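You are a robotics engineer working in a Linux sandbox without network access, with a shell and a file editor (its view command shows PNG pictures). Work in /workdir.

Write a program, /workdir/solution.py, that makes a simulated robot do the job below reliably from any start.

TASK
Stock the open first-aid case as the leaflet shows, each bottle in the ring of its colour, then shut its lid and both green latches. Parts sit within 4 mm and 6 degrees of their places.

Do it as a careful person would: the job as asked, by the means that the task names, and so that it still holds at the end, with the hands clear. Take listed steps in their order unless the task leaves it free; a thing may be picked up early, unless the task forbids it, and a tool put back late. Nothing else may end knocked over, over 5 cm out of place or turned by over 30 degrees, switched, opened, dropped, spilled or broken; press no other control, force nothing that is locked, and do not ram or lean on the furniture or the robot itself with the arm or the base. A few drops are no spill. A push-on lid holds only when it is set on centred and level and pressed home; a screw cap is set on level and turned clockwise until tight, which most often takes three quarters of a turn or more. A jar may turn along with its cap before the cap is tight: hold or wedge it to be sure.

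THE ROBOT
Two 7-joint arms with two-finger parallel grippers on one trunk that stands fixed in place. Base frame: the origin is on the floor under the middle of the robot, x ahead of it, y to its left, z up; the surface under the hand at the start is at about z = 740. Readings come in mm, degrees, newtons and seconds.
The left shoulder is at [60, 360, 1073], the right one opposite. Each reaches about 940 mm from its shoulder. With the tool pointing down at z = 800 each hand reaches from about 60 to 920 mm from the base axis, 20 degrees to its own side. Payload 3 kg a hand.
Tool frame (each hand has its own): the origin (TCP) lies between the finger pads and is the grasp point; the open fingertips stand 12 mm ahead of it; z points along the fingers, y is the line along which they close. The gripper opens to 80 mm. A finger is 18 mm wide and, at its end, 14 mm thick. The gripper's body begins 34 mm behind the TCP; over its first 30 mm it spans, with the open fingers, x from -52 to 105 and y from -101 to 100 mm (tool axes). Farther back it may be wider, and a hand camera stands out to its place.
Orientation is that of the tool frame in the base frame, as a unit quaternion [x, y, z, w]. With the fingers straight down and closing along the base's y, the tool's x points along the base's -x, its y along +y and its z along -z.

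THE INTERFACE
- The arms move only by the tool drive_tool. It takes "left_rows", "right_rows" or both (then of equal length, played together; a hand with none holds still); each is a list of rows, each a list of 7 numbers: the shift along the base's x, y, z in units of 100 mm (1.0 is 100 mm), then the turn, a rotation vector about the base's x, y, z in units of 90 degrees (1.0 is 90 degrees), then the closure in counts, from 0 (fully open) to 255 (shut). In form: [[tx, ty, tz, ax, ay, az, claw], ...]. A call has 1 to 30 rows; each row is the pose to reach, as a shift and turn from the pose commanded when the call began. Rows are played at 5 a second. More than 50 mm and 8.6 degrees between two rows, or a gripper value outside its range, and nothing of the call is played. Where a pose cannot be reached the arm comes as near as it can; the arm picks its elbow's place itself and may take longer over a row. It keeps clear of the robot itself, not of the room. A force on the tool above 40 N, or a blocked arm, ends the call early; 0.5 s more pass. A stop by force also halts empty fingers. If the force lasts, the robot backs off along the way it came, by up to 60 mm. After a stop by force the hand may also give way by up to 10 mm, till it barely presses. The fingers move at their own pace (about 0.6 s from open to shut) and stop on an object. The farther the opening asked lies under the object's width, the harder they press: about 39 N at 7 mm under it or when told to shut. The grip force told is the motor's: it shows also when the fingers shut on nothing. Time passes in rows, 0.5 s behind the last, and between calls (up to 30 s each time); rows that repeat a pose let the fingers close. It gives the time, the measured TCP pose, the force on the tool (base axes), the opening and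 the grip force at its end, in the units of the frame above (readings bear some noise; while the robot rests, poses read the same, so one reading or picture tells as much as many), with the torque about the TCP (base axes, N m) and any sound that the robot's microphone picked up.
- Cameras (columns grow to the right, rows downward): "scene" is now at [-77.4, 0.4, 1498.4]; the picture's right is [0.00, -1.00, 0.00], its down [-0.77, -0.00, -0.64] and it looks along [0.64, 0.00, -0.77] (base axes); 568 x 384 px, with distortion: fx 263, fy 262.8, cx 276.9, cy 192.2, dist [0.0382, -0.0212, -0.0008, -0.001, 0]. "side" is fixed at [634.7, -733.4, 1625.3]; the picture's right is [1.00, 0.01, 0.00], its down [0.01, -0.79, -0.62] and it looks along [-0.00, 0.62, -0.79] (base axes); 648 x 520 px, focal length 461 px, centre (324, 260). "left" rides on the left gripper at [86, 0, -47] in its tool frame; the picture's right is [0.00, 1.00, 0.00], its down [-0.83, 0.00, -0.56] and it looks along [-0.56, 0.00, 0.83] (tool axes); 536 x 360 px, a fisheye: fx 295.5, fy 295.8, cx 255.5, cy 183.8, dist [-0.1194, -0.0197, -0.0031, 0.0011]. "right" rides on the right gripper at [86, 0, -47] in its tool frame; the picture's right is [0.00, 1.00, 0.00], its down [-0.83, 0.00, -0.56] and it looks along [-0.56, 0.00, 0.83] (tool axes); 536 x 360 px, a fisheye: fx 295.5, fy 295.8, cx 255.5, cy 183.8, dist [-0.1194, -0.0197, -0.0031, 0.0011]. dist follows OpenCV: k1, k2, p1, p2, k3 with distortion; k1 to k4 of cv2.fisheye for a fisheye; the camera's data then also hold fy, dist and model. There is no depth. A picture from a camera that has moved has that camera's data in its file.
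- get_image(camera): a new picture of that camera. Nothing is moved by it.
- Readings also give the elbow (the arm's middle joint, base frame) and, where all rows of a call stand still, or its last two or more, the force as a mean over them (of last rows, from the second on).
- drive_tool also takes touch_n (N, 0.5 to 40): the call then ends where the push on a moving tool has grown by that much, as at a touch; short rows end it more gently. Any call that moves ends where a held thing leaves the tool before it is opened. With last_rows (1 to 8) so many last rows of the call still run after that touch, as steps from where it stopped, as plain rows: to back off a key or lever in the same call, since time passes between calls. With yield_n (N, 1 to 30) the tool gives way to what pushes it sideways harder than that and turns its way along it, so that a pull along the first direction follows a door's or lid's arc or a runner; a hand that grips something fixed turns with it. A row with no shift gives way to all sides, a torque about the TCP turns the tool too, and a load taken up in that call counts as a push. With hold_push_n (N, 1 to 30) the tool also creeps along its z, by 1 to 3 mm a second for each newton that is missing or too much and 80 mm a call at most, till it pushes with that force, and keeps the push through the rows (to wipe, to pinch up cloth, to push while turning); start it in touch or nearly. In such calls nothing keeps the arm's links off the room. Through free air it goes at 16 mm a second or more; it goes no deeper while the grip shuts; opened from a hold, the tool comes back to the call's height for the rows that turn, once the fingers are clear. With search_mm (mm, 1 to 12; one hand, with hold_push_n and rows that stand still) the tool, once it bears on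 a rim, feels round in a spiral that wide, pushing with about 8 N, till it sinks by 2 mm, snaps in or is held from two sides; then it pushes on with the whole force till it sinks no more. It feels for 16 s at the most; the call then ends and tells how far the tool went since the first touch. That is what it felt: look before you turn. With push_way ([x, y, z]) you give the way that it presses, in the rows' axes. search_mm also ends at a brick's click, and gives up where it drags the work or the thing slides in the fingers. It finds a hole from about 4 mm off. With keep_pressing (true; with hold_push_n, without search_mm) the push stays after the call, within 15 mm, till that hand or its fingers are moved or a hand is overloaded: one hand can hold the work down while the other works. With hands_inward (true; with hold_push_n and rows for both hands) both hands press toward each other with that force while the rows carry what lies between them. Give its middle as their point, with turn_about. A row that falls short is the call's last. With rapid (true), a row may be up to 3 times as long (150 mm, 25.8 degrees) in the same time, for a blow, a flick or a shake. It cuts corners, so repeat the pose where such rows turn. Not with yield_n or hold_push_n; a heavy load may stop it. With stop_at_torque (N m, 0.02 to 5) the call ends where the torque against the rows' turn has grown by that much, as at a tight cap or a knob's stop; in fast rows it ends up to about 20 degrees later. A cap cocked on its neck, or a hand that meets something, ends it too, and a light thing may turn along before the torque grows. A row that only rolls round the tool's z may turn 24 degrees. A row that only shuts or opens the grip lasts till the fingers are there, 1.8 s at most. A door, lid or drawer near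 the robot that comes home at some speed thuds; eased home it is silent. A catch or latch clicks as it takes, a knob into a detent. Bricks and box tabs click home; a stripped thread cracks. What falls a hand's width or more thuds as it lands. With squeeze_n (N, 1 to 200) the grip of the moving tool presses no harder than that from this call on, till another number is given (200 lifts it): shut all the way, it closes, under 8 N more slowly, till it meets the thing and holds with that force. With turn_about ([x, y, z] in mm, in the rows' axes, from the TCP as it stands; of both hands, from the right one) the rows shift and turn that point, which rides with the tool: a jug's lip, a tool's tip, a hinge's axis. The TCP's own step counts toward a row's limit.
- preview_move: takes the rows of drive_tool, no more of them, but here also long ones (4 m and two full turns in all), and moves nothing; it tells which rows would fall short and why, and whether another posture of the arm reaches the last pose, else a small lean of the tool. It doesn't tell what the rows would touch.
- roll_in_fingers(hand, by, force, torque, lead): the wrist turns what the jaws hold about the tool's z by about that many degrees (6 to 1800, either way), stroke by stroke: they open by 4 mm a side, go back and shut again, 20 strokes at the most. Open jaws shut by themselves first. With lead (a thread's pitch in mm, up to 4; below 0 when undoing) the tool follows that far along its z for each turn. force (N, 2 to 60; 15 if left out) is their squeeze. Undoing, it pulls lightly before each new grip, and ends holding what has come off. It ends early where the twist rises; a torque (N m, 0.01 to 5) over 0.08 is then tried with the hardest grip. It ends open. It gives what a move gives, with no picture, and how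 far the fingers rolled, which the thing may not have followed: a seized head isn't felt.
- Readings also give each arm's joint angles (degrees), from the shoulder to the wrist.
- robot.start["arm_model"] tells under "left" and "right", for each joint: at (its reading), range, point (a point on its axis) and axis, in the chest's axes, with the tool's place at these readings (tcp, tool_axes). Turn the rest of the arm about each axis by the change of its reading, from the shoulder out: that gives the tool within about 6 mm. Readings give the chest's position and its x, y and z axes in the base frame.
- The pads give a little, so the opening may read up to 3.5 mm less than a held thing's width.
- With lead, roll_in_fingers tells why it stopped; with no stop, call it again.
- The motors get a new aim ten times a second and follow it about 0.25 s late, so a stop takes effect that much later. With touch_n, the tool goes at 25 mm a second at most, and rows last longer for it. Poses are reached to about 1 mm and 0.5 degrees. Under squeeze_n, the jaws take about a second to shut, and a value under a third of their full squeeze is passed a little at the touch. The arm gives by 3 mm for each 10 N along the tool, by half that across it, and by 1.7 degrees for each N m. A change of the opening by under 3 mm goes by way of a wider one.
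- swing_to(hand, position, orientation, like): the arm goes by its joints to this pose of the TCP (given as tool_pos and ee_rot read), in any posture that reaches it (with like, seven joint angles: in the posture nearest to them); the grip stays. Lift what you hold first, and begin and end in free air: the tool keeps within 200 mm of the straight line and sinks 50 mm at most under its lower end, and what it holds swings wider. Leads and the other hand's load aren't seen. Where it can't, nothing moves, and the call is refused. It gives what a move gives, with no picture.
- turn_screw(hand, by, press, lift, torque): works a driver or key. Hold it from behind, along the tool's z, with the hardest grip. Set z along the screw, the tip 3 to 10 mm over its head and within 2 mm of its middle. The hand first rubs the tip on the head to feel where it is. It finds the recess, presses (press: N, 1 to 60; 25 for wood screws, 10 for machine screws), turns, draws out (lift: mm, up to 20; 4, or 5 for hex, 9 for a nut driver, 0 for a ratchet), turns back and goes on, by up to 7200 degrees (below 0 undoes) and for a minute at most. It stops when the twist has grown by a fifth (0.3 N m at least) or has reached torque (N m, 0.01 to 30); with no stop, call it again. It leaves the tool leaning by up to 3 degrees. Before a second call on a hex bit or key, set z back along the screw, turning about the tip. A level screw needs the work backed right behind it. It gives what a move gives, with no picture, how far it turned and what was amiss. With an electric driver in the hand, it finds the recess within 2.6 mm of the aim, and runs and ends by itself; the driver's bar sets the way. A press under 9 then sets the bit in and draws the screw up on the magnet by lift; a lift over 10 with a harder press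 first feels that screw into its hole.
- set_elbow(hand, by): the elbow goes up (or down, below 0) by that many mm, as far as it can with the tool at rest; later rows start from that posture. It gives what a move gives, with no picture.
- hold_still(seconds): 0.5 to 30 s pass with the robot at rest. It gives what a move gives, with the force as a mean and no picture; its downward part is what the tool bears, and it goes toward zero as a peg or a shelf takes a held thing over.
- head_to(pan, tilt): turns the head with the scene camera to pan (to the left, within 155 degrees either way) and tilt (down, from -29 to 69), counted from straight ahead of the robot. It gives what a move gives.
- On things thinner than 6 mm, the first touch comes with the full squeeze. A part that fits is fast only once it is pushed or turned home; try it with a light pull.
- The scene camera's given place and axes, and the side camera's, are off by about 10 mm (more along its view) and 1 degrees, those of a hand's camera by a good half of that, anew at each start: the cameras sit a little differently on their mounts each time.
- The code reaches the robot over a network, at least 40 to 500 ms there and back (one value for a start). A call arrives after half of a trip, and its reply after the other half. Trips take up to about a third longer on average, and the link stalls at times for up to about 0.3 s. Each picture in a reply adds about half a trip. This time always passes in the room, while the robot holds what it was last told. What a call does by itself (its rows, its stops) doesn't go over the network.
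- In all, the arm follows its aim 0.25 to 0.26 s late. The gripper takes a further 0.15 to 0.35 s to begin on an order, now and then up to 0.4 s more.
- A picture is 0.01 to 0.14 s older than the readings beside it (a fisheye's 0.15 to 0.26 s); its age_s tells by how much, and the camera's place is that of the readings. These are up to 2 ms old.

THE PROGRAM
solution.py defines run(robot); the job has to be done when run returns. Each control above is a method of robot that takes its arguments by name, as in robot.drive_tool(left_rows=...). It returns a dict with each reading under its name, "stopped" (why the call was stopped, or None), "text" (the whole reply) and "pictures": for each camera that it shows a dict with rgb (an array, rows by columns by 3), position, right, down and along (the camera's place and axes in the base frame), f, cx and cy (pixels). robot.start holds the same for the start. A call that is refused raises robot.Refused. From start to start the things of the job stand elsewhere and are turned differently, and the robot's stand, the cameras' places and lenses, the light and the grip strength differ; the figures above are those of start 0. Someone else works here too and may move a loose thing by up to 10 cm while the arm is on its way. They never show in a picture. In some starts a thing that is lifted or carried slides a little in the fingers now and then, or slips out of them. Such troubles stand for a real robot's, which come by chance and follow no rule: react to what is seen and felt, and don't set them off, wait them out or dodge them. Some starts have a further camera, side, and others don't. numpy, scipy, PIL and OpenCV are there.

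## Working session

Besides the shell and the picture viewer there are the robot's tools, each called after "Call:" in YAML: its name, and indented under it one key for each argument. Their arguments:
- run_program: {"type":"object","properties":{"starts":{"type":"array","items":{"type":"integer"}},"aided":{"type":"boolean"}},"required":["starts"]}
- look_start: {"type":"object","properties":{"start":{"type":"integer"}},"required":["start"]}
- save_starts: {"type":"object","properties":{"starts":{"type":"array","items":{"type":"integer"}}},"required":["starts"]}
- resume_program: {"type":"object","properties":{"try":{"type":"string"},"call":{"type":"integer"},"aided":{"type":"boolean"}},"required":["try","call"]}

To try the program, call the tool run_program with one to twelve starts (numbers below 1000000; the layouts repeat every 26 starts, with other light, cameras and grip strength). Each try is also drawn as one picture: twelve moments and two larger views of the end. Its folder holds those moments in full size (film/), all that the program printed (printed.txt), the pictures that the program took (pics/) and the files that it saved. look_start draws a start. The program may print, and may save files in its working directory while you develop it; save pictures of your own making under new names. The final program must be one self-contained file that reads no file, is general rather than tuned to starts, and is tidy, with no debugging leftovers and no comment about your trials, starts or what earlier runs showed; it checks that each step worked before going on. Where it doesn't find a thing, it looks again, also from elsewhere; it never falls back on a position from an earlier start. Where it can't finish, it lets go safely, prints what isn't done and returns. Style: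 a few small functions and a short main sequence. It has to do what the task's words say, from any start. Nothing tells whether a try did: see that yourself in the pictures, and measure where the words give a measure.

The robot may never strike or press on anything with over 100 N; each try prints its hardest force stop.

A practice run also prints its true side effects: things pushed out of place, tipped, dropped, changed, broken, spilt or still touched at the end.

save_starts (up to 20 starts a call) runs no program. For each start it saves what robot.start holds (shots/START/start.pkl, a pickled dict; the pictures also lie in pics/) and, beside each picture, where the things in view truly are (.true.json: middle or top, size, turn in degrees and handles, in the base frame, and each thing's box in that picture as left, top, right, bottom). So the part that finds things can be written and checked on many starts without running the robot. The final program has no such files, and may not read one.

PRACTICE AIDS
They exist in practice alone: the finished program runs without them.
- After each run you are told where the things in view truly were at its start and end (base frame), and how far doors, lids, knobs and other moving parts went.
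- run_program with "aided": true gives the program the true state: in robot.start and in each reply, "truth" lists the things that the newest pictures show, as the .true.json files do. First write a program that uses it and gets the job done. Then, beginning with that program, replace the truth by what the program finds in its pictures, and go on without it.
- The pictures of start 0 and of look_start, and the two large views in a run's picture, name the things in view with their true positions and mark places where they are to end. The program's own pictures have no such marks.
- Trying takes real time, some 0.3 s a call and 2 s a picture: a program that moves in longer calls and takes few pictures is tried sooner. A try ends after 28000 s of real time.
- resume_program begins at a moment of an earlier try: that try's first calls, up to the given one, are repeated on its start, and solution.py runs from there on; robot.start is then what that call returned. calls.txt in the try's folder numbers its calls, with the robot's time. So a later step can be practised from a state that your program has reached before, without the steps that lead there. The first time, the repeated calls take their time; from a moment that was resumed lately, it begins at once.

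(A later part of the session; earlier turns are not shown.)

View /workdir/v1.png

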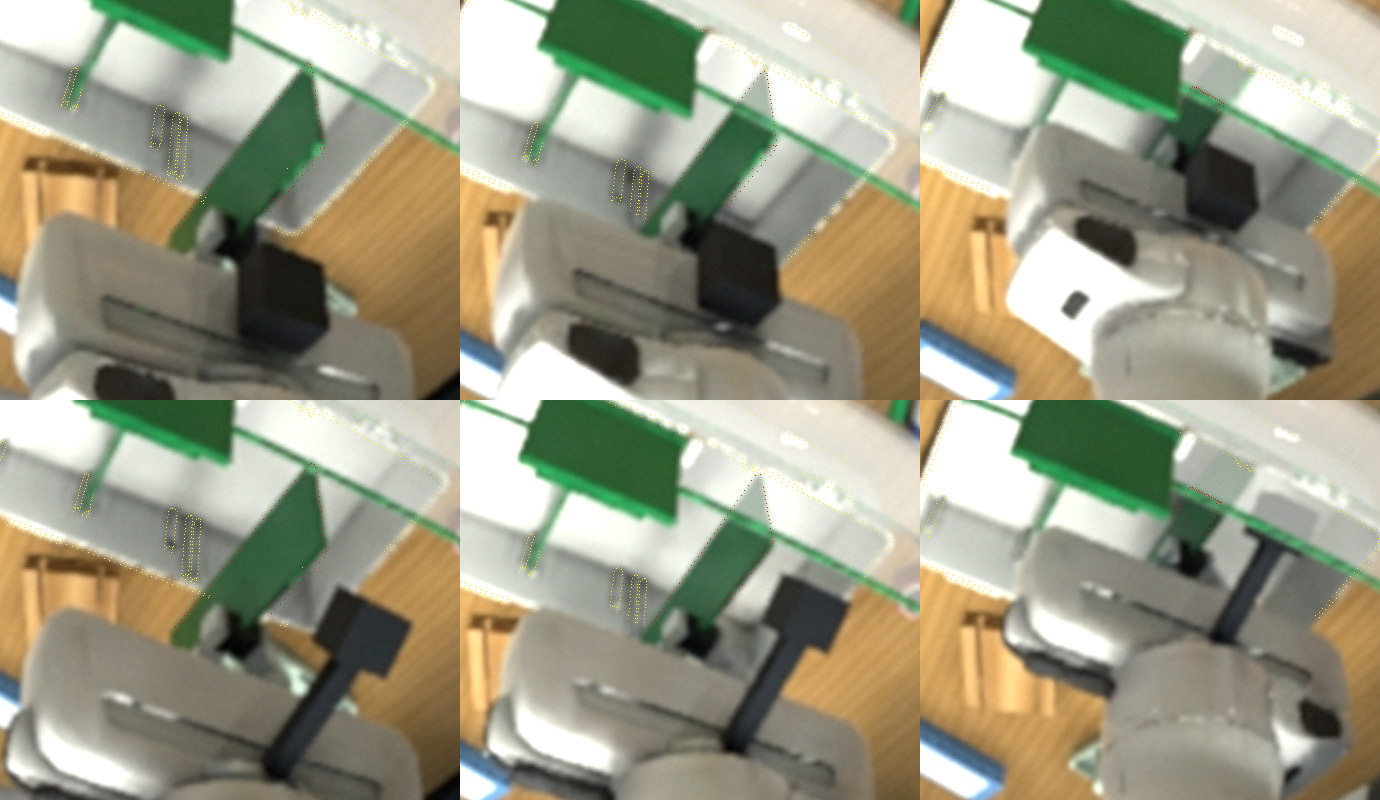

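```bash
cd /workdir && sed -n 1407,1500p solution.py; grep -n "def fit_load" -A24 src/j_handle.py; grep -n "^CASE\b\|^CASE =" -A12 solution.py; cat ed.py
```

```text
# ---------------------------------------------------------------- knowing where things are

HINGE, LATCH_PIVOT = shift(0, 90, 75), shift(0, -180.7, 17.8)
WALL_GAP = 16
TABLE_LOOKS = [(450, -360, 0, 85), (800, -360, 0, 68), (830, -70, 20, 57), (640, -400, -80, 75)]


class World:
    """Both arms, and all that has been seen on the table."""

    def __init__(self, robot):
        self.arms = left, right = Arm(robot, "left"), Arm(robot, "right")
        left.other, right.other = right, left
        self.case, self.rack = Part("case", CASE), Part("rack", RACK)
        self.lid = Part("lid", LID, base=self.case)
        self.latches = [Part("latch", LATCH, base=self.lid) for _ in SIDES]
        self.steps = leaflet_steps(self.case)
        self.items = sum(self.steps, [])
        self.tray = self.items[-1].host
        self.furniture = np.zeros((0, 3))
        self.worktop = WORKTOP
        self.lid_angle, self.latch_angles, self.pressed = np.inf, [np.inf, np.inf], [False, False]

    def set_lid(self, lid_angle, latch_angles):
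        self.lid_angle, self.latch_angles = float(lid_angle), list(latch_angles)
        self.lid.offset = HINGE @ turn(x=-lid_angle)
        for latch, side, latch_angle in zip(self.latches, SIDES, latch_angles):
            latch.offset = shift(80 * side) @ LATCH_PIVOT @ turn(x=-latch_angle)

    def open_latches(self):
        """The latches that have not been pressed home, or that the pictures show standing off."""
        return [index for index in (0, 1) if not self.pressed[index] or self.latch_angles[index] > 10]

    def solids(self, *but):
        """The parts that hide what is behind them."""
        parts = [self.case, self.rack, *self.latches, *[item for item in self.items if not item.lost]]
        return [part for part in parts if part.offset is not None and part not in but]

    def stand_in(self, part):
        """A copy of a part to fit to pictures, and the parts that may hide it. The rims of the case and of the
        tray in it are so close and alike that both count as one."""
        guess, whole = copy(part), part is self.case is self.tray.base and self.tray.miss()[0] < 4
        guess.shape = CASE_WITH_TRAY if whole else part.shape
        return guess, self.solids(part, *[self.tray][:int(whole)])

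    def kit(self):
        """The case and all that moves along with it."""
        return [self.case, self.lid, *self.latches, *[item for item in self.items if isinstance(item.base, Part)]]

    def kit_shape(self):
        """How the case and all that moves along with it look from above."""
        shape, inward, kit = copy(CASE), inv(self.case.pose), self.kit()
        skin = np.vstack([part.skin for part in kit])
        bare = ~np.any([part.hides(self.case.middle + UP * 600, skin) for part in kit if part is not self.lid], axis=0)
        shape.skin = moved(inward, skin)[bare]
        shape.normals = np.vstack([part.shape.normals @ (inward @ part.pose)[:3, :3].T for part in kit])[bare]
        shape.colours = np.concatenate([part.shape.colours for part in kit])[bare]
        return shape

    @contextmanager
    def supposing(self, pose, lid_angle=None):
        """For planning as if the case stood at another pose, or its lid at another angle."""
        actual, self.case.pose = (self.case.pose, self.lid_angle), pose
        self.set_lid(self.lid_angle if lid_angle is None else lid_angle, self.latch_angles)
        try:
            yield
        finally:
            self.case.pose = actual[0]
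            self.set_lid(actual[1], self.latch_angles)

    def space(self, arm, *but):
        parts = self.solids(arm.held, *but) + [self.lid] * (self.lid.offset is not None and self.lid not in but)
        return Space(arm, np.vstack([self.furniture] + [part.skin for part in parts]))

    def on_table(self, spots, margin=0):
        return ((spots[..., :2] > self.worktop[0] + margin) & (spots[..., :2] < self.worktop[1] - margin)).all(-1)

    def in_case(self, point, margin=0):
        return bool((abs(moved(inv(self.case.pose), point)[:2]) < np.add((138, 83), margin)).all())

    def in_heap(self, point):
        return bool((norm((self.furniture - point)[:, :2], axis=1) < 8).any())

    def carrier(self):
        """The arm that holds something, if one does."""
        return next((arm for arm in self.arms if arm.held), None)

    def arms_for(self, point):
        return sorted(self.arms, key=lambda arm: norm(arm.chain.shoulder - point))


def park(world, arm):
    if abs(arm.posture - arm.parked).max() > 10:
        travel(world.space(arm), arm.parked)
67:def fit_load(world, arm, views, far=False):
68-    """The share of the held item's edges that the pictures show, and its pose: sought near where it was,
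69-    or as far as it may have slid and turned in the fingers. The fewer edges show, the more a new pose has to gain."""
70-    item, others, axes = arm.held, world.solids(arm.held), arm.pose[:3, :3]
71-    starts, fits = [item.pose], []
72-    if far:
73-        hunt = Hunt(views, item.shape, others)
74-        starts += hunt.guesses(item.centred, (20, 0, 20, 0, 25, 0), axes, 3)
75-        starts += [arm.pose @ shift(*axes[2] * [-sunk, 0, -sunk]) @ turn(y=turned) @ item.offset for sunk, turned in SLIDES]
76-    for start in starts:
77-        guess = copy(item)
78-        guess.pose = start
79-        share, gap = track(guess, views, others, IN_HAND, axes), item.gap_to(guess.pose)
80-        count = sum(len(view.edges(guess, others)[0]) for view in views)
81-        doubt = min(gap / 5, 1) * 1.4 / np.sqrt(count + 1) + min(gap / 400, 0.08)
82-        fits.append((share - doubt + (hunt.gain(guess.pose) if far else 0), share - min(gap / 80, 0.08), guess.pose))
83-    _, share, pose = max(fits, key=lambda fit: fit[0])
84-    log("load", item, views, fits[0][1], share, step_to(item.offset, inv(arm.pose) @ pose))
85-    return share, pose
86-
87-
88-def holds(arm, width):
89-    return abs(arm.width + 1 - width) < min(4, width * 0.6)
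90-
91-
235:CASE, TRAY = Shape(*CASE_PIECES), Shape(*TRAY_PIECES)
236-CASE_WITH_TRAY = Shape(*CASE_PIECES, *[block(colour, x + TRAY_X, y, (low + TRAY_Z, high + TRAY_Z), *rest)
237-                                       for colour, (x, y, low, high, *rest) in TRAY_PIECES])
238-RACK_PIECES = [block("plain", 0, 0, (0, 6), 50, 39.5), *[block("plain", 0, y, (6, 20), 50, 3) for y in (-30, -20, 20, 30)]]
239-RACK = Shape(*RACK_PIECES)
240-FULL_RACK = Shape(*RACK_PIECES, block("green", 0, -25, (6, 48), 79, 1.5), block("green", 0, 25, (6, 74), 79, 1.5))
241-BANDAGE = Shape(disc("plain", 0, 0, (2, 48), 19), *[disc("beige", 0, 0, ends, 17) for ends in ((0, 0.2), (49.8, 50))])
242-GAUZE = Shape(disc("white", 0, 0, (-61, 61), 11), *[disc(colour, 0, 0, (low, high), 14.3) for colour, low, high in (
243-    ("white", -57.5, -54.7), ("blue", -54.7, -43.5), ("white", -43.5, 43.5), ("blue", 43.5, 54.7), ("white", 54.7, 57.5))])
244-CARTON = Shape(block("teal", 0, 0, (0, 39.9), 26, 71), block("white", 0, 8, (39.9, 40.1), 26, 16.5),
245-               block("yellow", 0, -63.75, (39.9, 40.1), 26, 7.25))
246-WIPES = Shape(block("blue", 0, 0, (0, 21.4), 25.5, 59.9, 3), block("blue", 0, 0, (21.4, 27), 26, 61.2, 4),
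247-              block("white", 0, 0, (28.7, 28.9), 20.3, 45.3))
import glob
def sub(f,a,b,n=1):
    p=glob.glob(f'/workdir/src/{f}_*.py')[0] if len(f)==1 else f;s=open(p).read()
    assert s.count(a)==n,(f,s.count(a),a[:60])
    open(p,'w').write(s.replace(a,b))
def fun(f,name,new):
    "replace a top-level def"
    import re
    p=glob.glob(f'/workdir/src/{f}_*.py')[0];s=open(p).read()
    m=re.search(r'^def '+name+r'\(.*?(?=^\S|\Z)',s[0:],re.S|re.M) ;i=m.start();m2=re.search(r'\n\n\n(?=\S|\Z)|\n\n\Z|\Z',s[i:])
    j=i+m2.end();open(p,'w').write(s[:i]+(new.strip('\n')+'\n\n\n' if new.strip() else '')+s[j:])
```

```bash
cd /workdir && sed -n 98,392p solution.py
```

```text
# ---------------------------------------------------------------- the parts

def block(colour, x, y, heights, half_x, half_y, corner=0.0, wall=0.0):
    """An upright prism with a rounded rectangle as its outline, hollow if it has a wall."""
    return colour, (x, y, *heights, half_x, half_y, corner, wall)


def disc(colour, x, y, heights, radius, wall=0.0):
    return block(colour, x, y, heights, radius, radius, radius, wall)


def outline(half_x, half_y, corner, spacing):
    """Evenly spaced points round a rounded rectangle, and the outward normals there."""
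    corner, points, normals = max(corner, 0), [], []
    centres = np.array([(1, 1), (-1, 1), (-1, -1), (1, -1), (1, 1)]) * [half_x - corner, half_y - corner]
    for quarter in range(4):
        for bend, length in ((1, corner * np.pi / 2), (0, norm(centres[quarter + 1] - centres[quarter]))):
            count = max(int(length / spacing + 0.9), 2 * (length > 2))
            shares = (np.arange(count) + 0.5) / max(count, 1)
            heading = (quarter + shares ** bend) * np.pi / 2
            normals.append(np.c_[np.cos(heading), np.sin(heading)])
            points.append(centres[quarter] + corner * normals[-1]
                          + np.outer(shares * (1 - bend), centres[quarter + 1] - centres[quarter]))
    return np.vstack(points), np.vstack(normals)


def spread(low, high, spacing):
    return np.linspace(low, high, int(np.ceil((high - low) / spacing)) + 1)


def at_heights(points, directions, heights):
    """Rows of a point and a direction, repeated at each height."""
    directions = np.broadcast_to(directions, (len(points), 3))
    return np.vstack([np.c_[points, np.full(len(points), height), directions] for height in heights])


class Shape:
    """A rigid body made of upright prisms, with points on its skin and on its edges."""

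    def __init__(self, *pieces, spacing=4.0):
        self.pieces = np.array([piece for _, piece in pieces], float)
        skins, rims, colours, self.flanks = [], [], [], []
        for colour, (x, y, low, high, half_x, half_y, corner, wall) in pieces:
            for inset, way in ((0, 1), (wall, -1))[:1 + (wall > 0)]:
                points, out = outline(half_x - inset, half_y - inset, corner - inset, spacing)
                points, out = points + (x, y), np.c_[out * way, np.zeros(len(out))]
                skins.append(at_heights(points, out, spread(low, high, spacing)))
                rims.append(at_heights(points, np.cross(out, UP), (low, high)))
            for inset in np.arange(1, wall or min(half_x, half_y), spacing):
                points = outline(half_x - inset, half_y - inset, corner - inset, spacing)[0] + (x, y)
                skins += [at_heights(points, UP, [high]), at_heights(points, -UP, [low])]
            colours += [colour] * (sum(map(len, skins)) - len(colours))
            if high - low > 9:
                self.flanks.append((outline(half_x, half_y, corner, 0.5)[0] + (x, y), spread(low + 2, high - 2, spacing)))
        skin, normals = np.hsplit(np.vstack(skins), 2)
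        bare = self.distance(skin + normals * 0.1) > 0
        self.skin, self.normals, self.colours = skin[bare], normals[bare], np.array(colours)[bare]
        rims = np.vstack(rims)
        self.rims = np.delete(rims, cKDTree(rims[:, :3]).query_pairs(0.45, output_type="ndarray")[:, 0], axis=0)
        self.middle = (self.skin.min(0) + self.skin.max(0)) / 2
        self.size = np.ptp(self.skin, axis=0)

    def distance(self, points):
        """How far points are from the shape; negative inside."""
        x, y, low, high, half_x, half_y, corner, wall = self.pieces.T
        beyond = np.array([abs(points[:, :1] - x) - half_x, abs(points[:, 1:2] - y) - half_y]) + corner
        flat = norm(np.maximum(beyond, 0), axis=0) + np.minimum(beyond.max(0), 0) - corner
        beyond = np.array([np.where(wall > 0, np.maximum(flat, -flat - wall), flat),
                           np.maximum(low - points[:, 2:], points[:, 2:] - high)])
        return (norm(np.maximum(beyond, 0), axis=0) + np.minimum(beyond.max(0), 0)).min(1)

    def edges(self, eye):
        """Points on the rims and on the outlines seen from the eye, and the directions of the edges there."""
        rows = [self.rims]
        for points, heights in self.flanks:
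            bearings = (points - eye[:2]) @ [1, 1j]
            bearings = np.angle(bearings / bearings.mean())
            rows.append(at_heights(points[[bearings.argmin(), bearings.argmax()]], UP, heights))
        return np.hsplit(np.vstack(rows), 2)

    def hides(self, eye, points):
        """Which of the points the shape hides from the eye."""
        hidden, rays, radius = np.zeros(len(points), bool), unit(points - eye) + 1e-9, norm(self.size) / 2
        near = norm(np.cross(rays, self.middle - eye), axis=1) < radius
        if near.any():
            rays, depths = rays[near].T[..., None], norm(points[near] - eye, axis=1)[:, None]
            x, y, low, high, half_x, half_y, corner, wall = self.pieces.T
            flat = np.hypot(rays[0], rays[1])
            closest = ((x - eye[0]) * rays[0] + (y - eye[1]) * rays[1]) / flat
            aside = (x - eye[0]) ** 2 + (y - eye[1]) ** 2 - closest ** 2
            middles = np.array([(x - eye[0]) / rays[0], (y - eye[1]) / rays[1], closest / flat])
            spans = []
            for inset in (0.05, wall - 0.05):
                chord = np.sqrt(np.maximum((np.hypot(half_x - corner, half_y - corner) + corner - inset) ** 2 - aside, 0))
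                halves = np.array([(half_x - inset) / abs(rays[0]), (half_y - inset) / abs(rays[1]), chord / flat])
                spans += [(middles - halves).max(0), (middles + halves).min(0)]
            levels = (low - eye[2]) / rays[2], (high - eye[2]) / rays[2]
            enter = np.maximum(np.maximum(spans[0], np.minimum(*levels)), 0)
            enter = np.where((wall > 0) & (enter > spans[2]) & (enter < spans[3]), spans[3], enter)
            hidden[near] = (np.minimum(np.minimum(spans[1], np.maximum(*levels)), depths - 0.5) > enter).any(1)
        return hidden


def bottle_shape(colour, radius, height):
    shape = Shape(disc(colour, 0, 0, (2.2, height - 34), radius), disc("white", 0, 0, (height - 20, height), 13),
                  disc(colour, 0, 0, (0, height - 26), radius / 2 + 5.5))
    shape.rims = shape.rims[abs(shape.rims[:, 2] - height + 30) > 5]
    return shape


def roll_shape(colour):
    return Shape(disc(colour, 0, 0, (0.3, 24.3), 18, 3), disc("plain", 0, 0, (0.2, 24.4), 15, 1.7),
                 *[disc("white", 0, 0, ends, 15, 1.7) for ends in ((0, 0.2), (24.4, 24.6))], spacing=3)


SIDES = (-1, 1)
RINGS = {"brown": (-26.7, -26, 20), "blue": (26.7, 26, 20), "yellow": (21.3, -51, 25.1), "white": (-21.3, 51, 25.1)}
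CASE_PIECES = (
    block("white", 0, 0, (0, 75), 138.5, 83.25, 10, 2.8), block("white", 0, 0, (0, 4), 136.5, 81.25, 8),
    *[block("white", x + 3.5 * side, 78 * end, (4, top), 1.5, 3) for x, top in ((-52, 45), (34, 70))
      for side in SIDES for end in SIDES],
    *[block("white", x, 78 * end, (4, 48), 2.5, 3) for x in (-123.5, 16.5) for end in SIDES],
    *[block("white", 80 * side, -85.5, (64, 73), 20, 2.8) for side in SIDES],
    *[block("white", 80 * side, 88, (70, 79), 17.5, 5.5) for side in SIDES])
LID = Shape(block("plain", 0, -90, (0, 59), 138.5, 83.25, 10, 2), block("plain", 0, -90, (57, 59), 138.5, 83.25, 10),
            block("green", 0, -90, (59, 83), 46, 4), spacing=6)
LID_RIM = Shape(block("green", 0, -90, (0, 1.5), 138.5, 83.25, 10, 2))
LATCH = Shape(block("green", 0, 0, (-40, 3), 22.5, 2), block("green", 0, 3.5, (-34, -31), 22.5, 3))
CARRIER = Shape(block("mint", 0, 0, (0, 4), 47, 79, 6), disc("mint", 0, 0, (4, 88), 7),
                *[disc(colour, x, y, (4, 23), radius, 2.75) for colour, (x, y, radius) in RINGS.items()])
TRAY_PIECES = (
    block("mint", 0, 0, (4, 21), 81, 79, 7, 1.8), block("mint", 0, 0, (0, 4), 79.5, 77.5, 6),
    disc("mint", 14, 0, (4, 63), 7), disc("mint", 53, 0, (4, 16), 22.5, 2.6),
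    *[disc("mint", 53, 50 * end, (4, 46), 12.5) for end in SIDES],
    *[block("mint", x + 16.2 * side, 0, (4, 16), 1.2, 40) for x in (-56, -16) for side in SIDES],
    *[block("mint", x, 65.5 * end, (4, 16), 10, 1.2) for x in (-56, -16) for end in SIDES])
TRAY_X, TRAY_Z = -53.5, 48
CASE, TRAY = Shape(*CASE_PIECES), Shape(*TRAY_PIECES)
CASE_WITH_TRAY = Shape(*CASE_PIECES, *[block(colour, x + TRAY_X, y, (low + TRAY_Z, high + TRAY_Z), *rest)
                                       for colour, (x, y, low, high, *rest) in TRAY_PIECES])
RACK_PIECES = [block("plain", 0, 0, (0, 6), 50, 39.5), *[block("plain", 0, y, (6, 20), 50, 3) for y in (-30, -20, 20, 30)]]
RACK = Shape(*RACK_PIECES)
FULL_RACK = Shape(*RACK_PIECES, block("green", 0, -25, (6, 48), 79, 1.5), block("green", 0, 25, (6, 74), 79, 1.5))
BANDAGE = Shape(disc("plain", 0, 0, (2, 48), 19), *[disc("beige", 0, 0, ends, 17) for ends in ((0, 0.2), (49.8, 50))])
GAUZE = Shape(disc("white", 0, 0, (-61, 61), 11), *[disc(colour, 0, 0, (low, high), 14.3) for colour, low, high in (
    ("white", -57.5, -54.7), ("blue", -54.7, -43.5), ("white", -43.5, 43.5), ("blue", 43.5, 54.7), ("white", 54.7, 57.5))])
CARTON = Shape(block("teal", 0, 0, (0, 39.9), 26, 71), block("white", 0, 8, (39.9, 40.1), 26, 16.5),
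               block("yellow", 0, -63.75, (39.9, 40.1), 26, 7.25))
WIPES = Shape(block("blue", 0, 0, (0, 21.4), 25.5, 59.9, 3), block("blue", 0, 0, (21.4, 27), 26, 61.2, 4),
              block("white", 0, 0, (28.7, 28.9), 20.3, 45.3))


class Part:
    """A thing, with the pose where it was last seen. It moves along with its base, if it has one."""

    def __init__(self, name, shape, offset=None, base=None):
        self.name, self.shape, self.offset, self.base = name, shape, offset, base
        self.lost, self.searches, self.round, self.imprint = offset is None, 0, False, None

    @property
    def pose(self):
        return self.offset if self.base is None else self.base.pose @ self.offset

    @pose.setter
    def pose(self, pose):
        self.offset = pose if self.base is None else inv(self.base.pose) @ pose

    @property
    def centred(self):
        return self.pose @ shift(*self.shape.middle)

    @property
    def middle(self):
        return self.centred[:3, 3]

    @property
    def skin(self):
        return moved(self.pose, self.shape.skin)

    def gap_to(self, pose):
        """How far any point of it would move on taking another pose."""
        return norm(moved(pose, self.shape.skin) - self.skin, axis=1).max()

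    def put_on(self, base):
        self.base, self.pose = base, self.pose

    def nudge(self, step):
        self.pose = nudged(self.centred, step) @ shift(*-self.shape.middle)

    def hides(self, eye, points):
        inward = inv(self.pose)
        return self.shape.hides(moved(inward, eye), moved(inward, points))


ONE_WAY = [np.eye(4)]
TWO_WAYS = [np.eye(4), turn(z=180)]
ROUND = [turn(z=yaw) for yaw in range(0, 360, 15)]
PITCHES = (0, 10, -10, 20, -20, 30, -30, 40, -40, 50, -50, 60)
Grip = namedtuple("Grip", "cost pose width snug askew", defaults=[False, False])


def pitched(holds, width):
    """The grips that some holds give when the hand is pitched, cheapest first. A hold is a cost and a tool pose."""
    return sorted([Grip(cost + (pitch / 15) ** 2, hold @ turn(y=-pitch), width) for cost, hold in holds for pitch in PITCHES],
                  key=lambda grip: grip.cost)


TOLERANCE = np.array([4.0, 6.0])


class Item(Part):
    """A thing to stock. It belongs at a seat in its host, and looks the same when turned by any of its twins.
    Where the fingers have no room at the seat, it may be let go up to drop mm higher and leeway mm along
    the host's x. It may be picked up tipped by play degrees."""

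    def __init__(self, name, shape, host, seat, twins, width, holds, lies=ONE_WAY, drop=0, leeway=0.0, play=0.0):
        super().__init__(name, shape)
        self.host, self.seat, self.twins, self.width, self.lies = host, seat, twins, width, lies
        self.drop, self.round, self.grips = drop, len(twins) >= len(ROUND), pitched(holds, width)
        self.seated, self.doubted, self.askew, self.tries, self.shoves = False, False, False, 0, 0
        self.tolerance = TOLERANCE * 0.75
        self.berths = [shift(aside) @ seat @ twin for aside in {0.0, leeway} for twin in twins]
        self.takes = [(abs(tip), twin @ turn(x=tip)) for tip in {0.0, play, -play} for twin in twins]

    @property
    def grip(self):
        """The grip by which it is held."""
        return Grip(0, inv(self.offset), self.width, askew=self.askew)

    @property
    def tilt(self):
        """By how much it leans from the way that it is to lie."""
        return min(angle((self.pose @ twin @ inv(self.lies[0]))[:3, 2], UP) for twin in self.twins)

    def miss(self):
        """How far the item is from its seat, in mm and in degrees."""
        seat = self.host.pose @ self.seat
        if self.round:
            tilt = min(angle((seat @ twin)[:3, 2], self.pose[:3, 2]) for twin in self.twins)
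        else:
            tilt = min(norm(step_to(seat @ twin, self.pose)[3:]) for twin in self.twins)
        return np.array([norm(moved(seat, self.shape.middle) - self.middle), tilt])

    def check_seat(self):
        self.seated = not self.lost and self.base is self.host and (self.miss() < self.tolerance).all()


def either_end(height, ways=ROUND):
    return ways + [shift(z=height) @ turn(x=180) @ twin for twin in ways]


def on_side(radius, height):
    return shift(z=radius) @ turn(x=90) @ shift(z=-height / 2)


def leaflet_steps(case):
    """The things to stock, step by step as the leaflet shows them."""
    def divider(name, x, height):
        holds = [(abs(along) / 12, shift(along, 0, height - 2) @ downward()) for along in (0, 25, -25, 50, -50, 68, -68)]
        return Item(name, Shape(block("green", 0, 0, (0, height), 79, 1.5)), case, shift(x, 0, 4) @ turn(z=90),
                    either_end(height, TWO_WAYS), 3, holds, ONE_WAY + [on_side(1.5, height)], drop=22, play=3.5)

    def pack(name, shape, x):
        holds = [(abs(along) / 8, shift(0, along, shape.size[2] + 1) @ downward(90)) for along in (0, 20, -20, 45, -45)]
        return Item(name, shape, case, shift(x, 0, 4), TWO_WAYS, 52, holds, drop=56)

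    def holder(name, shape, seat, x, height):
        return Item(name, shape, case, seat, ONE_WAY, 14, [(0, shift(x, 0, height) @ twin @ downward()) for twin in ROUND])

    def bottle(name, colour, radius, height):
        return Item(name + " bottle", bottle_shape(colour, radius, height), carrier, shift(*RINGS[colour][:2], 4), ROUND,
                    26, [(0, shift(z=height - 8) @ downward())], ONE_WAY + [on_side(radius, height)])

    def gauze(x):
        holds = [(abs(along) / 8, turn(x=-90) @ shift(0, along, 5) @ downward(90)) for along in (0, 20, -20, 40, -40)]
        return Item("gauze bandage", GAUZE, tray, shift(x, 0, 4) @ on_side(14, 0), either_end(0), 28, holds,
                    [on_side(14, 0)], drop=28, leeway=2.0)

    def roll(name, shape, y, z, grip_height, drop):
        width, _, height = shape.size
        return Item(name + " roll", shape, tray, shift(53, y, z), either_end(height), width,
                    [(0, shift(z=grip_height) @ downward())], ONE_WAY + [on_side(width / 2, height)], drop=drop)

    carrier = holder("bottle carrier", CARRIER, shift(86.2, 0, 4), 0, 74)
    tray = holder("tray", TRAY, shift(TRAY_X, 0, TRAY_Z), 14, 52)
    tapes = ("blue", roll_shape("blue"), 50), ("pink", roll_shape("pink"), -50)
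    return [[divider("low divider", -52, 42), divider("tall divider", 34, 68)],
            [pack("syrup carton", CARTON, -95), pack("wipes pack", WIPES, -9)], [carrier],
            [bottle("iodine", "brown", 16.5, 88), bottle("saline", "blue", 16.5, 96),
             bottle("lotion", "yellow", 21.5, 98), bottle("spirit", "white", 21.5, 116)],
            [tray], [gauze(-16), gauze(-56)], [roll(*tape, 4, 20, 26) for tape in tapes],
            [roll(*tape, 28.6, 20, 6) for tape in tapes] + [roll("beige", BANDAGE, 0, 4, 42, 4)]]


# ---------------------------------------------------------------- the arms' geometry
```

```bash
cd /workdir && cat rp.py; sed -n 710,908p solution.py; grep -n "class Hunt" -A75 solution.py; nproc
```

```text
from dev import *
class Run:
    def __init__(s,name):
        s.dir=sorted(glob.glob(f'/workdir/runs/*{name}'))[-1];s.d=pickle.load(open(s.dir+'/rec.pkl','rb'));s.rec=s.d['rec']
        s.w=World(types.SimpleNamespace(start=s.d['start']));s.w.furniture=s.d['furniture'];s.w.worktop=s.d['worktop']
        s.parts=[s.w.case,s.w.rack,s.w.lid,*s.w.latches,*s.w.items];s.arms={a.side:a for a in s.w.arms}
    def view(s,m):
        a=s.arms[m['side']];o=a.other;keep=a.pose,a.width,o.pose,o.width;a.pose,a.width=m['pose'],m['width'];o.pose,o.width=m.get('other',(o.pose,o.width));v=View(m['pic'],a);a.pose,a.width,o.pose,o.width=keep;return v
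    def at(s,k):
        r=s.rec[k];w=s.w
        for a,(q,T,wd,m,wh) in zip(w.arms,r['arms']): a.posture,a.pose,a.aim,a.width,a.mount,a.white,a.held=q,T,T,wd,m,wh,None
        for p,T,l in zip(s.parts,r['poses'],r['lost']): p.base,p.offset,p.lost=None,T,l
        for p,b in zip(s.parts,r['bases']):
            if b is not None:
                p.put_on(s.arms[b] if isinstance(b,str) else s.parts[b])
                if isinstance(b,str): s.arms[b].held=p
        w.lid_angle,w.latch_angles=r['lid']
        for it in w.items: it.check_seat()
        return w,s.parts[r['idx']],[s.view(m) for m in r['views']]
    def moves(s,tol=2.5):
        last={}
        for r in s.rec:
            for t in r['truth'] or []:
                if 'roll' in t['name'] or 'gauze' in t['name']: continue
                n=t['name'];c=np.array(t['centre'])
                if n in last and norm(c-last[n])>tol and n.split()[-2] not in r['line'] or n in last and 'case' in n and norm(c-last[n])>tol: print('  ',r['line'][:32],'|',n,c-last[n])
                last[n]=c
    def foreign(s,run,nums,width=80):
        "views from the pictures of another run of the same start"
        import json
        out=[]
        for n in nums:
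            f=glob.glob(f'/workdir/runs/{run}/pics/{n}_*.png')[0];side=f.split('_')[-1][:-4];j=json.load(open(f[:-4]+'.json'));j['rgb']=cv2.imread(f)[...,::-1]
            T=posed(np.transpose([j['right'],j['down'],j['along']]),j['position'])@inv(CAMERA)
            a=s.arms[side];out.append(s.view(dict(pic=j,side=side,pose=T,width=width,other=(a.other.chain.tool(a.other.parked),80))))
        return out
# ---------------------------------------------------------------- measuring in pictures

def sample(image, pixels, way=cv2.INTER_LINEAR):
    """The image's values at an array of pixels."""
    flat = pixels.reshape(-1, 2).astype(np.float32)
    grid = np.resize(flat, (len(flat) // 1000 + 1, 1000, 2)) if len(flat) else np.zeros((1, 1, 2), np.float32)
    values = cv2.remap(image, grid, None, way, borderMode=cv2.BORDER_REPLICATE)
    return values.reshape(-1, *image.shape[2:])[:len(flat)].reshape(*pixels.shape[:-1], *image.shape[2:])


class View:
    """A picture from a hand's camera."""

    def __init__(self, picture, arm):
        self.arm, self.rgb = arm, picture["rgb"].astype(np.float32)
        self.focal, self.centre = np.array([picture["f"], picture["fy"]]), np.array([picture["cx"], picture["cy"]])
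        self.bulge = np.r_[1, picture["dist"]][::-1]
        axes = np.transpose([picture["right"], picture["down"], picture["along"]])
        self.tool = arm.pose.copy()
        self.tool[:3, :3] = Rotation.from_matrix(axes @ CAMERA[:3, :3].T).as_matrix()
        self.usable = np.zeros(self.rgb.shape[:2], np.float32)
        cv2.circle(self.usable[4:-4, 4:-4], (self.centre - 4).astype(int), 250, 1, -1)
        self.open = self.usable.copy()
        self.cover(self.tool, finger_boxes(arm.width))
        if moved(inv(self.tool @ arm.mount), arm.other.pose[:3, 3])[2] > 120:
            self.cover(arm.other.pose, np.r_[finger_boxes(arm.other.width), HAND_BOXES, [CAMERA_BOX]])

    def cover(self, pose, boxes):
        """Takes what some boxes hide out of the open part of the picture."""
        for box in boxes + np.tile([-2.0, 2.0], 3):
            corners = self.project(moved(pose, list(product(*box.reshape(3, 2)))))
            cv2.fillConvexPoly(self.open, cv2.convexHull(corners.astype(np.int32)), 0)

    @property
    def eye(self):
        return (self.tool @ self.arm.mount)[:3, 3]

    def project(self, points):
        local = moved(inv(self.tool @ self.arm.mount), points)
        aside = np.hypot(local[..., 0], local[..., 1]) + 1e-9
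        slant = np.minimum(np.arctan2(aside, local[..., 2]), 1.35)
        return local[..., :2] * (slant * np.polyval(self.bulge, slant ** 2) / aside)[..., None] * self.focal + self.centre

    def sees(self, points, parts):
        seen = sample(self.open, self.project(points)) > 0.99
        for part in parts:
            seen[seen] = ~part.hides(self.eye, points[seen])
        return seen

    def edges(self, part, others):
        """The points of the part's edges that are in sight, and their directions, in the part's frame."""
        known = part.base is self.arm and part.imprint
        points, directions = known or part.shape.edges(moved(inv(part.pose), self.eye))
        seen = self.sees(moved(part.pose, points), others if known else [part, *others])
        return points[seen], directions[seen]

    def imprint(self, part, others):
        """Like edges, but just as this picture shows them, print and all."""
        facing = (unit(moved(inv(part.pose), self.eye) - part.shape.skin) * part.shape.normals).sum(1)
        seen = self.sees(part.skin, [part, *others]) & (facing > 0.35)
        skin, normals = part.shape.skin[seen], part.shape.normals[seen]
        level = unit(np.cross(normals, (0.01, 0, 1)))
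        groups = self.edges(part, others), (skin, level), (skin, np.cross(normals, level))
        points, directions = map(np.vstack, zip(*groups))
        _, slopes, places, weights = self.match(part.pose, (points, directions), 4)
        points = points + slopes * (places / (slopes ** 2).sum(1))[:, None] @ part.pose[:3, :3]
        return points[weights > 0.6], directions[weights > 0.6]

    def profiles(self, pose, edges, reach):
        """Reads the picture across a model's edges. Gives the model's points, how many pixels each moves across
        its edge for a step along each axis, and for each half pixel the strength and place of an edge there."""
        points = moved(pose, edges[0])
        pixels = self.project(points)
        slopes = (self.project(points[:, None] + np.eye(3) * 0.01) - pixels[:, None]) / 0.01
        along = unit(np.einsum("ni,nij->nj", edges[1] @ pose[:3, :3].T, slopes))
        across = along[:, ::-1] * [1, -1]
        offsets = np.arange(-reach - 1, reach + 1.01, 0.5)
        strips = pixels[:, None] + across[:, None] * offsets[:, None] + np.multiply.outer([-1.2, 0, 1.2], along[:, None])
        colours = sample(self.rgb, strips, cv2.INTER_CUBIC).mean(0)
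        steps = norm(colours[:, 2:] - colours[:, :-2], axis=2) / (colours[:, 1:-1].mean(2) + 30)
        before, here, after = steps[:, :-2], steps[:, 1:-1], steps[:, 2:]
        places = offsets[2:-2] + np.clip((after - before) / (2 * here - before - after + 1e-6), -1, 1) / 4
        peaks = np.where((here >= before) & (here > after), here, 0) * sample(self.usable, pixels)[:, None]
        return points, np.einsum("nij,nj->ni", slopes, across), peaks, places

    def match(self, pose, edges, reach):
        """Like profiles, but ends with the place of the likeliest edge for each point, and how sure that is."""
        points, slopes, peaks, places = self.profiles(pose, edges, reach)
        best = np.arange(len(points)), (np.sqrt(peaks) * np.exp(-(places / reach) ** 2)).argmax(1)
        return points, slopes, places[best], sureness(peaks[best])


def sureness(strength):
    return strength ** 2 / (strength ** 2 + 0.07 ** 2)


def leverage(points, slopes, pivot):
    """How far edge points move in the picture for each component of a step about a pivot."""
    return np.c_[slopes, np.radians(np.cross(points - pivot, slopes))]


def robust_step(rows, misses, weights, scale, stiffness, rest):
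    """The step that best cancels the misses, drawn toward rest by a stiffness matrix."""
    step = np.zeros(rows.shape[1])
    for _ in range(5):
        weighted = rows.T * (weights / (1 + ((misses - rows @ step) / scale) ** 2))
        step = np.linalg.solve(weighted @ rows + stiffness, weighted @ misses + stiffness @ rest)
    return step


FLAT, LOOSE = np.array([(6, 6, 0.01, 0.005, 0.005, 4), (5, 5, 5, 5, 5, 4)])


def scan(part, views, others, freedom):
    """Tries many steps of the part at once, and takes the one that brings most of its edges onto the pictures'."""
    steps = np.random.default_rng(0).uniform(-1, 1, (1200, 6)) * np.linspace(0, 1, 1200)[:, None] ** 0.2 @ freedom.T
    votes = np.zeros(len(steps))
    for view in views:
        edges = view.edges(part, others)
        points, slopes, peaks, _ = view.profiles(part.pose, [row[::len(row) // 400 + 1] for row in edges], 24)
        if len(points):
            gains = cv2.GaussianBlur(np.pad(sureness(peaks), ((0, 0), (6, 6))), (9, 1), 1.6)
            columns = np.round(2 * leverage(points, slopes, part.middle) @ steps.T).astype(int) + gains.shape[1] // 2
            votes += np.take_along_axis(gains, columns.clip(0, gains.shape[1] - 1), 1).sum(0)
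    part.nudge(steps[votes.argmax()])


def refine(part, views, others, freedom=FLAT, axes=np.eye(3), scans=(1, 0.4)):
    """Moves the part till its edges lie on those in the pictures. Freedom tells about how far it may shift
    along and turn round each of the axes. Gives the share of its edges that were found."""
    freedom, first = np.kron(np.eye(2), axes) * freedom, part.centred
    for share in scans:
        scan(part, views, others, freedom * share)
    edges = [view.edges(part, others) for view in views]
    for reach in (3, 2, 1.5, 1.5):
        points, slopes, misses, weights = map(np.concatenate, zip(
            *[view.match(part.pose, seen, reach) for view, seen in zip(views, edges)]))
        part.nudge(robust_step(leverage(points, slopes, part.middle), misses, weights, reach / 3,
                               inv(freedom @ freedom.T), step_to(part.centred, first)))
    return (weights * (abs(misses) < 0.9)).sum() / (len(weights) + 5)


ANEW, LIKELY_STILL, STILL = [(0.04, 1, ()), (0, 1, (1, 0.4))], [(0.12, 0.03, ()), (0, 1, (1, 0.4))], [(0, 0.02, ())]


def track(part, views, others, freedom=FLAT, axes=np.eye(3), tries=ANEW):
    """Like refine, for a part that may well be where it was. Takes the best of some tries,
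    each with a head start, a share of the freedom, and its scans."""
    first, fits = part.pose, []
    for bonus, leash, scans in tries:
        part.pose = first
        fits.append((refine(part, views, others, freedom * leash, axes, scans), bonus, part.pose))
    share, _, part.pose = max(fits, key=lambda fit: fit[0] + fit[1])
    return share


def pad_edges(outward=0.0):
    """Points on or beside the sharp edges of the open finger pads, and their directions, in the tool frame."""
    ends = np.array([[(8.6, 42, 10), (8.6, 48.5, 10)], [(8.6, 49.6, -4.5), (8.6, 49.5, 7)],
                     [(-8.6, 41, -5.3), (-8.6, 45.5, -5.45)]]) + np.array([[UP], [(0, 1, 0)], [-UP]]) * outward
    ends = np.r_[ends, ends * [1, -1, 1]]
    return np.vstack([np.linspace(*pair, 10) for pair in ends]), np.repeat(unit(ends[:, 1] - ends[:, 0]), 10, axis=0)


def find_pads(views):
    """Shifts the camera on its hand till the dark finger pads fall where its pictures show them."""
    view, light = views[0], np.log(np.mean([view.rgb for view in views], axis=(0, 3)) + 10)
    steps = np.array(list(product(spread(-14, 14, 0.8), spread(-14, 14, 0.8), spread(-28, 28, 2)))) @ CAMERA[:3, :3].T
    inside, outside = (sample(light, view.project(moved(view.tool, pad_edges(way)[0][::3] - steps[:, None])))
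                       for way in (-0.7, 0.7))
    view.arm.mount = shift(*steps[np.minimum(outside - inside, 0.6).sum(1).argmax()]) @ view.arm.mount


def calibrate(views, parts, reaches):
    """Finds how the cameras sit on their hands, together with the places of parts seen from many sides.
    Gives the share of the edges that were found."""
    arms = list(dict.fromkeys(view.arm for view in views))
    stiffness = np.diag(np.power(np.r_[np.tile((3, 3, 5, 0.3, 0.3, 0.3), len(arms)), np.tile(FLAT, len(parts))], -2.0))
    for reach in reaches:
        found = []
        for view in views:
            matches = [view.match(part.pose, view.edges(part, parts[:1]), reach) for part in parts]
            matches.append(view.match(view.tool, pad_edges(), 4))
            for index, (points, slopes, misses, weights) in enumerate(matches):
                rows = np.zeros((len(points), len(arms) + len(parts), 6))
                rows[:, arms.index(view.arm)] = -leverage(points, slopes, view.eye) @ np.kron(np.eye(2), view.tool[:3, :3])
                if index < len(parts):
                    rows[:, len(arms) + index] = leverage(points, slopes, parts[index].pose[:3, 3])
                found.append((rows.reshape(len(points), len(stiffness)), misses, weights))
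        rows, misses, weights = map(np.concatenate, zip(*found))
        steps = robust_step(rows, misses, weights, reach / 3, stiffness, np.zeros(len(stiffness))).reshape(-1, 6)
        for arm, step in zip(arms, steps):
            arm.mount = nudged(arm.mount, step)
        for part, step in zip(parts, steps[len(arms):]):
            part.pose = nudged(part.pose, step)
    return (weights * (abs(misses) < 0.9)).mean()


# ---------------------------------------------------------------- finding things
1039:class Hunt:
1040-    """A search for the poses in which a shape's colours explain what the known parts don't."""
1041-
1042-    def __init__(self, views, shape, others):
1043-        self.chance, self.middle = np.random.default_rng(0), shape.middle
1044-        some = self.chance.choice(len(shape.skin), 200)
1045-        self.skin, self.normals, self.hues = shape.skin[some] - shape.middle, shape.normals[some], hue_numbers(shape)[some]
1046-        self.sights = [(view, *novelty(view, others)) for view in views]
1047-
1048-    def gains(self, turns, places):
1049-        """What is gained by supposing the shape with each of some turns, its middle at each of some places."""
1050-        points, normals = [rows @ turns.transpose(0, 2, 1) for rows in (self.skin, self.normals)]
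1051-        points, total = points + places[:, None], 0
1052-        for view, nearest, gains in self.sights:
1053-            rays, cells = view.eye - points, cells_of(view, points)
1054-            depths = norm(rays, axis=-1)
1055-            facing = np.maximum((rays * normals).sum(-1) / depths, 0)
1056-            total = total + (facing * (depths < nearest[cells] + 6) * gains[(*cells, self.hues)]).mean(-1)
1057-        return total - np.maximum(TABLE - points[..., 2].min(1), 0) / 200
1058-
1059-    def gain(self, pose):
1060-        return self.gains(pose[None, :3, :3], moved(pose, [self.middle]))[0]
1061-
1062-    def stepped(self, turns, places, steps):
1063-        """Some turns and places, each after each of as many of some steps."""
1064-        count = len(steps) // len(turns)
1065-        spins = Rotation.from_rotvec(steps[:, 3:], degrees=True).as_matrix()
1066-        return spins @ turns.repeat(count, 0), places.repeat(count, 0) + steps[:, :3]
1067-
1068-    def guesses(self, centred, freedom, axes, count):
1069-        """The likeliest poses within a freedom round a pose of the shape's middle. Many guesses climb side by side."""
1070-        axes, strides = np.kron(np.eye(2), axes), np.repeat([1, 230 / norm(np.ptp(self.skin, axis=0))], 3) * np.sign(freedom)
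1071-        turns, places = self.stepped(centred[None, :3, :3], centred[None, :3, 3], self.chance.normal(0, freedom, (6000, 6)) @ axes.T)
1072-        best = np.argsort(-self.gains(turns, places))[:5 * count]
1073-        for scale in np.geomspace(20, 0.8, 18):
1074-            steps = self.chance.normal(0, strides * scale, (len(best), 30, 6)) * np.linspace(0, 1, 30)[:, None]
1075-            turns, places = self.stepped(turns[best], places[best], steps.reshape(-1, 6) @ axes.T)
1076-            scores = self.gains(turns, places)
1077-            best = scores.reshape(-1, 30).argmax(1) + np.arange(len(best)) * 30
1078-        return [posed(turns[index], places[index]) @ shift(*-self.middle) for index in best[np.argsort(-scores[best])][:count]]
1079-
1080-
1081-# ---------------------------------------------------------------- planning moves
1082-
1083-def tightness(room):
1084-    return 12 / (np.maximum(room, 0) + 1)
1085-
1086-
1087-def best_postures(space, pose):
1088-    """The cost and posture of the easiest few clear ways to hold the tool at a pose; none close before the other arm."""
1089-    postures = space.arm.chain.postures(pose)
1090-    costs = space.arm.awkwardness(postures) + abs(postures - space.arm.posture).max(1) / 200
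1091-    easiest = np.argsort(costs)[:40]
1092-    if not len(easiest) or pose[1, 3] * space.arm.mirror > pose[0, 3] - 100:
1093-        return []
1094-    rooms = space.link_room(postures[easiest])
1095-    costs = costs[easiest] + tightness(rooms / 2)
1096-    return [(costs[index], postures[easiest[index]]) for index in np.argsort(costs) if rooms[index] > 0][:5:2]
1097-
1098-
1099-def lifts(space, posture):
1100-    """Clear paths up from a posture, to several heights, with their lengths."""
1101-    chain = space.arm.chain
1102-    pose = chain.tool(posture)
1103-    inward = unit((chain.shoulder - pose[:3, 3]) * [1, 1, 0])
1104-    enough = min(space.room(posture[None], -99) - 1, 2)
1105-    found = [(0, posture[None])]
1106-    for height in (50, 110, 180, 260, 350):
1107-        for back in (0, 50, 120) * bool(pose[2, 3] + height < TABLE + 560):
1108-            path = chain.follow(posture, shift(*(UP * height + inward * back)) @ pose)
1109-            if path is not None and space.room(path[::-2], enough) >= enough:
1110-                found.append((height + back, path))
1111-                break
1112-    return found
1113-
1114-
2
```

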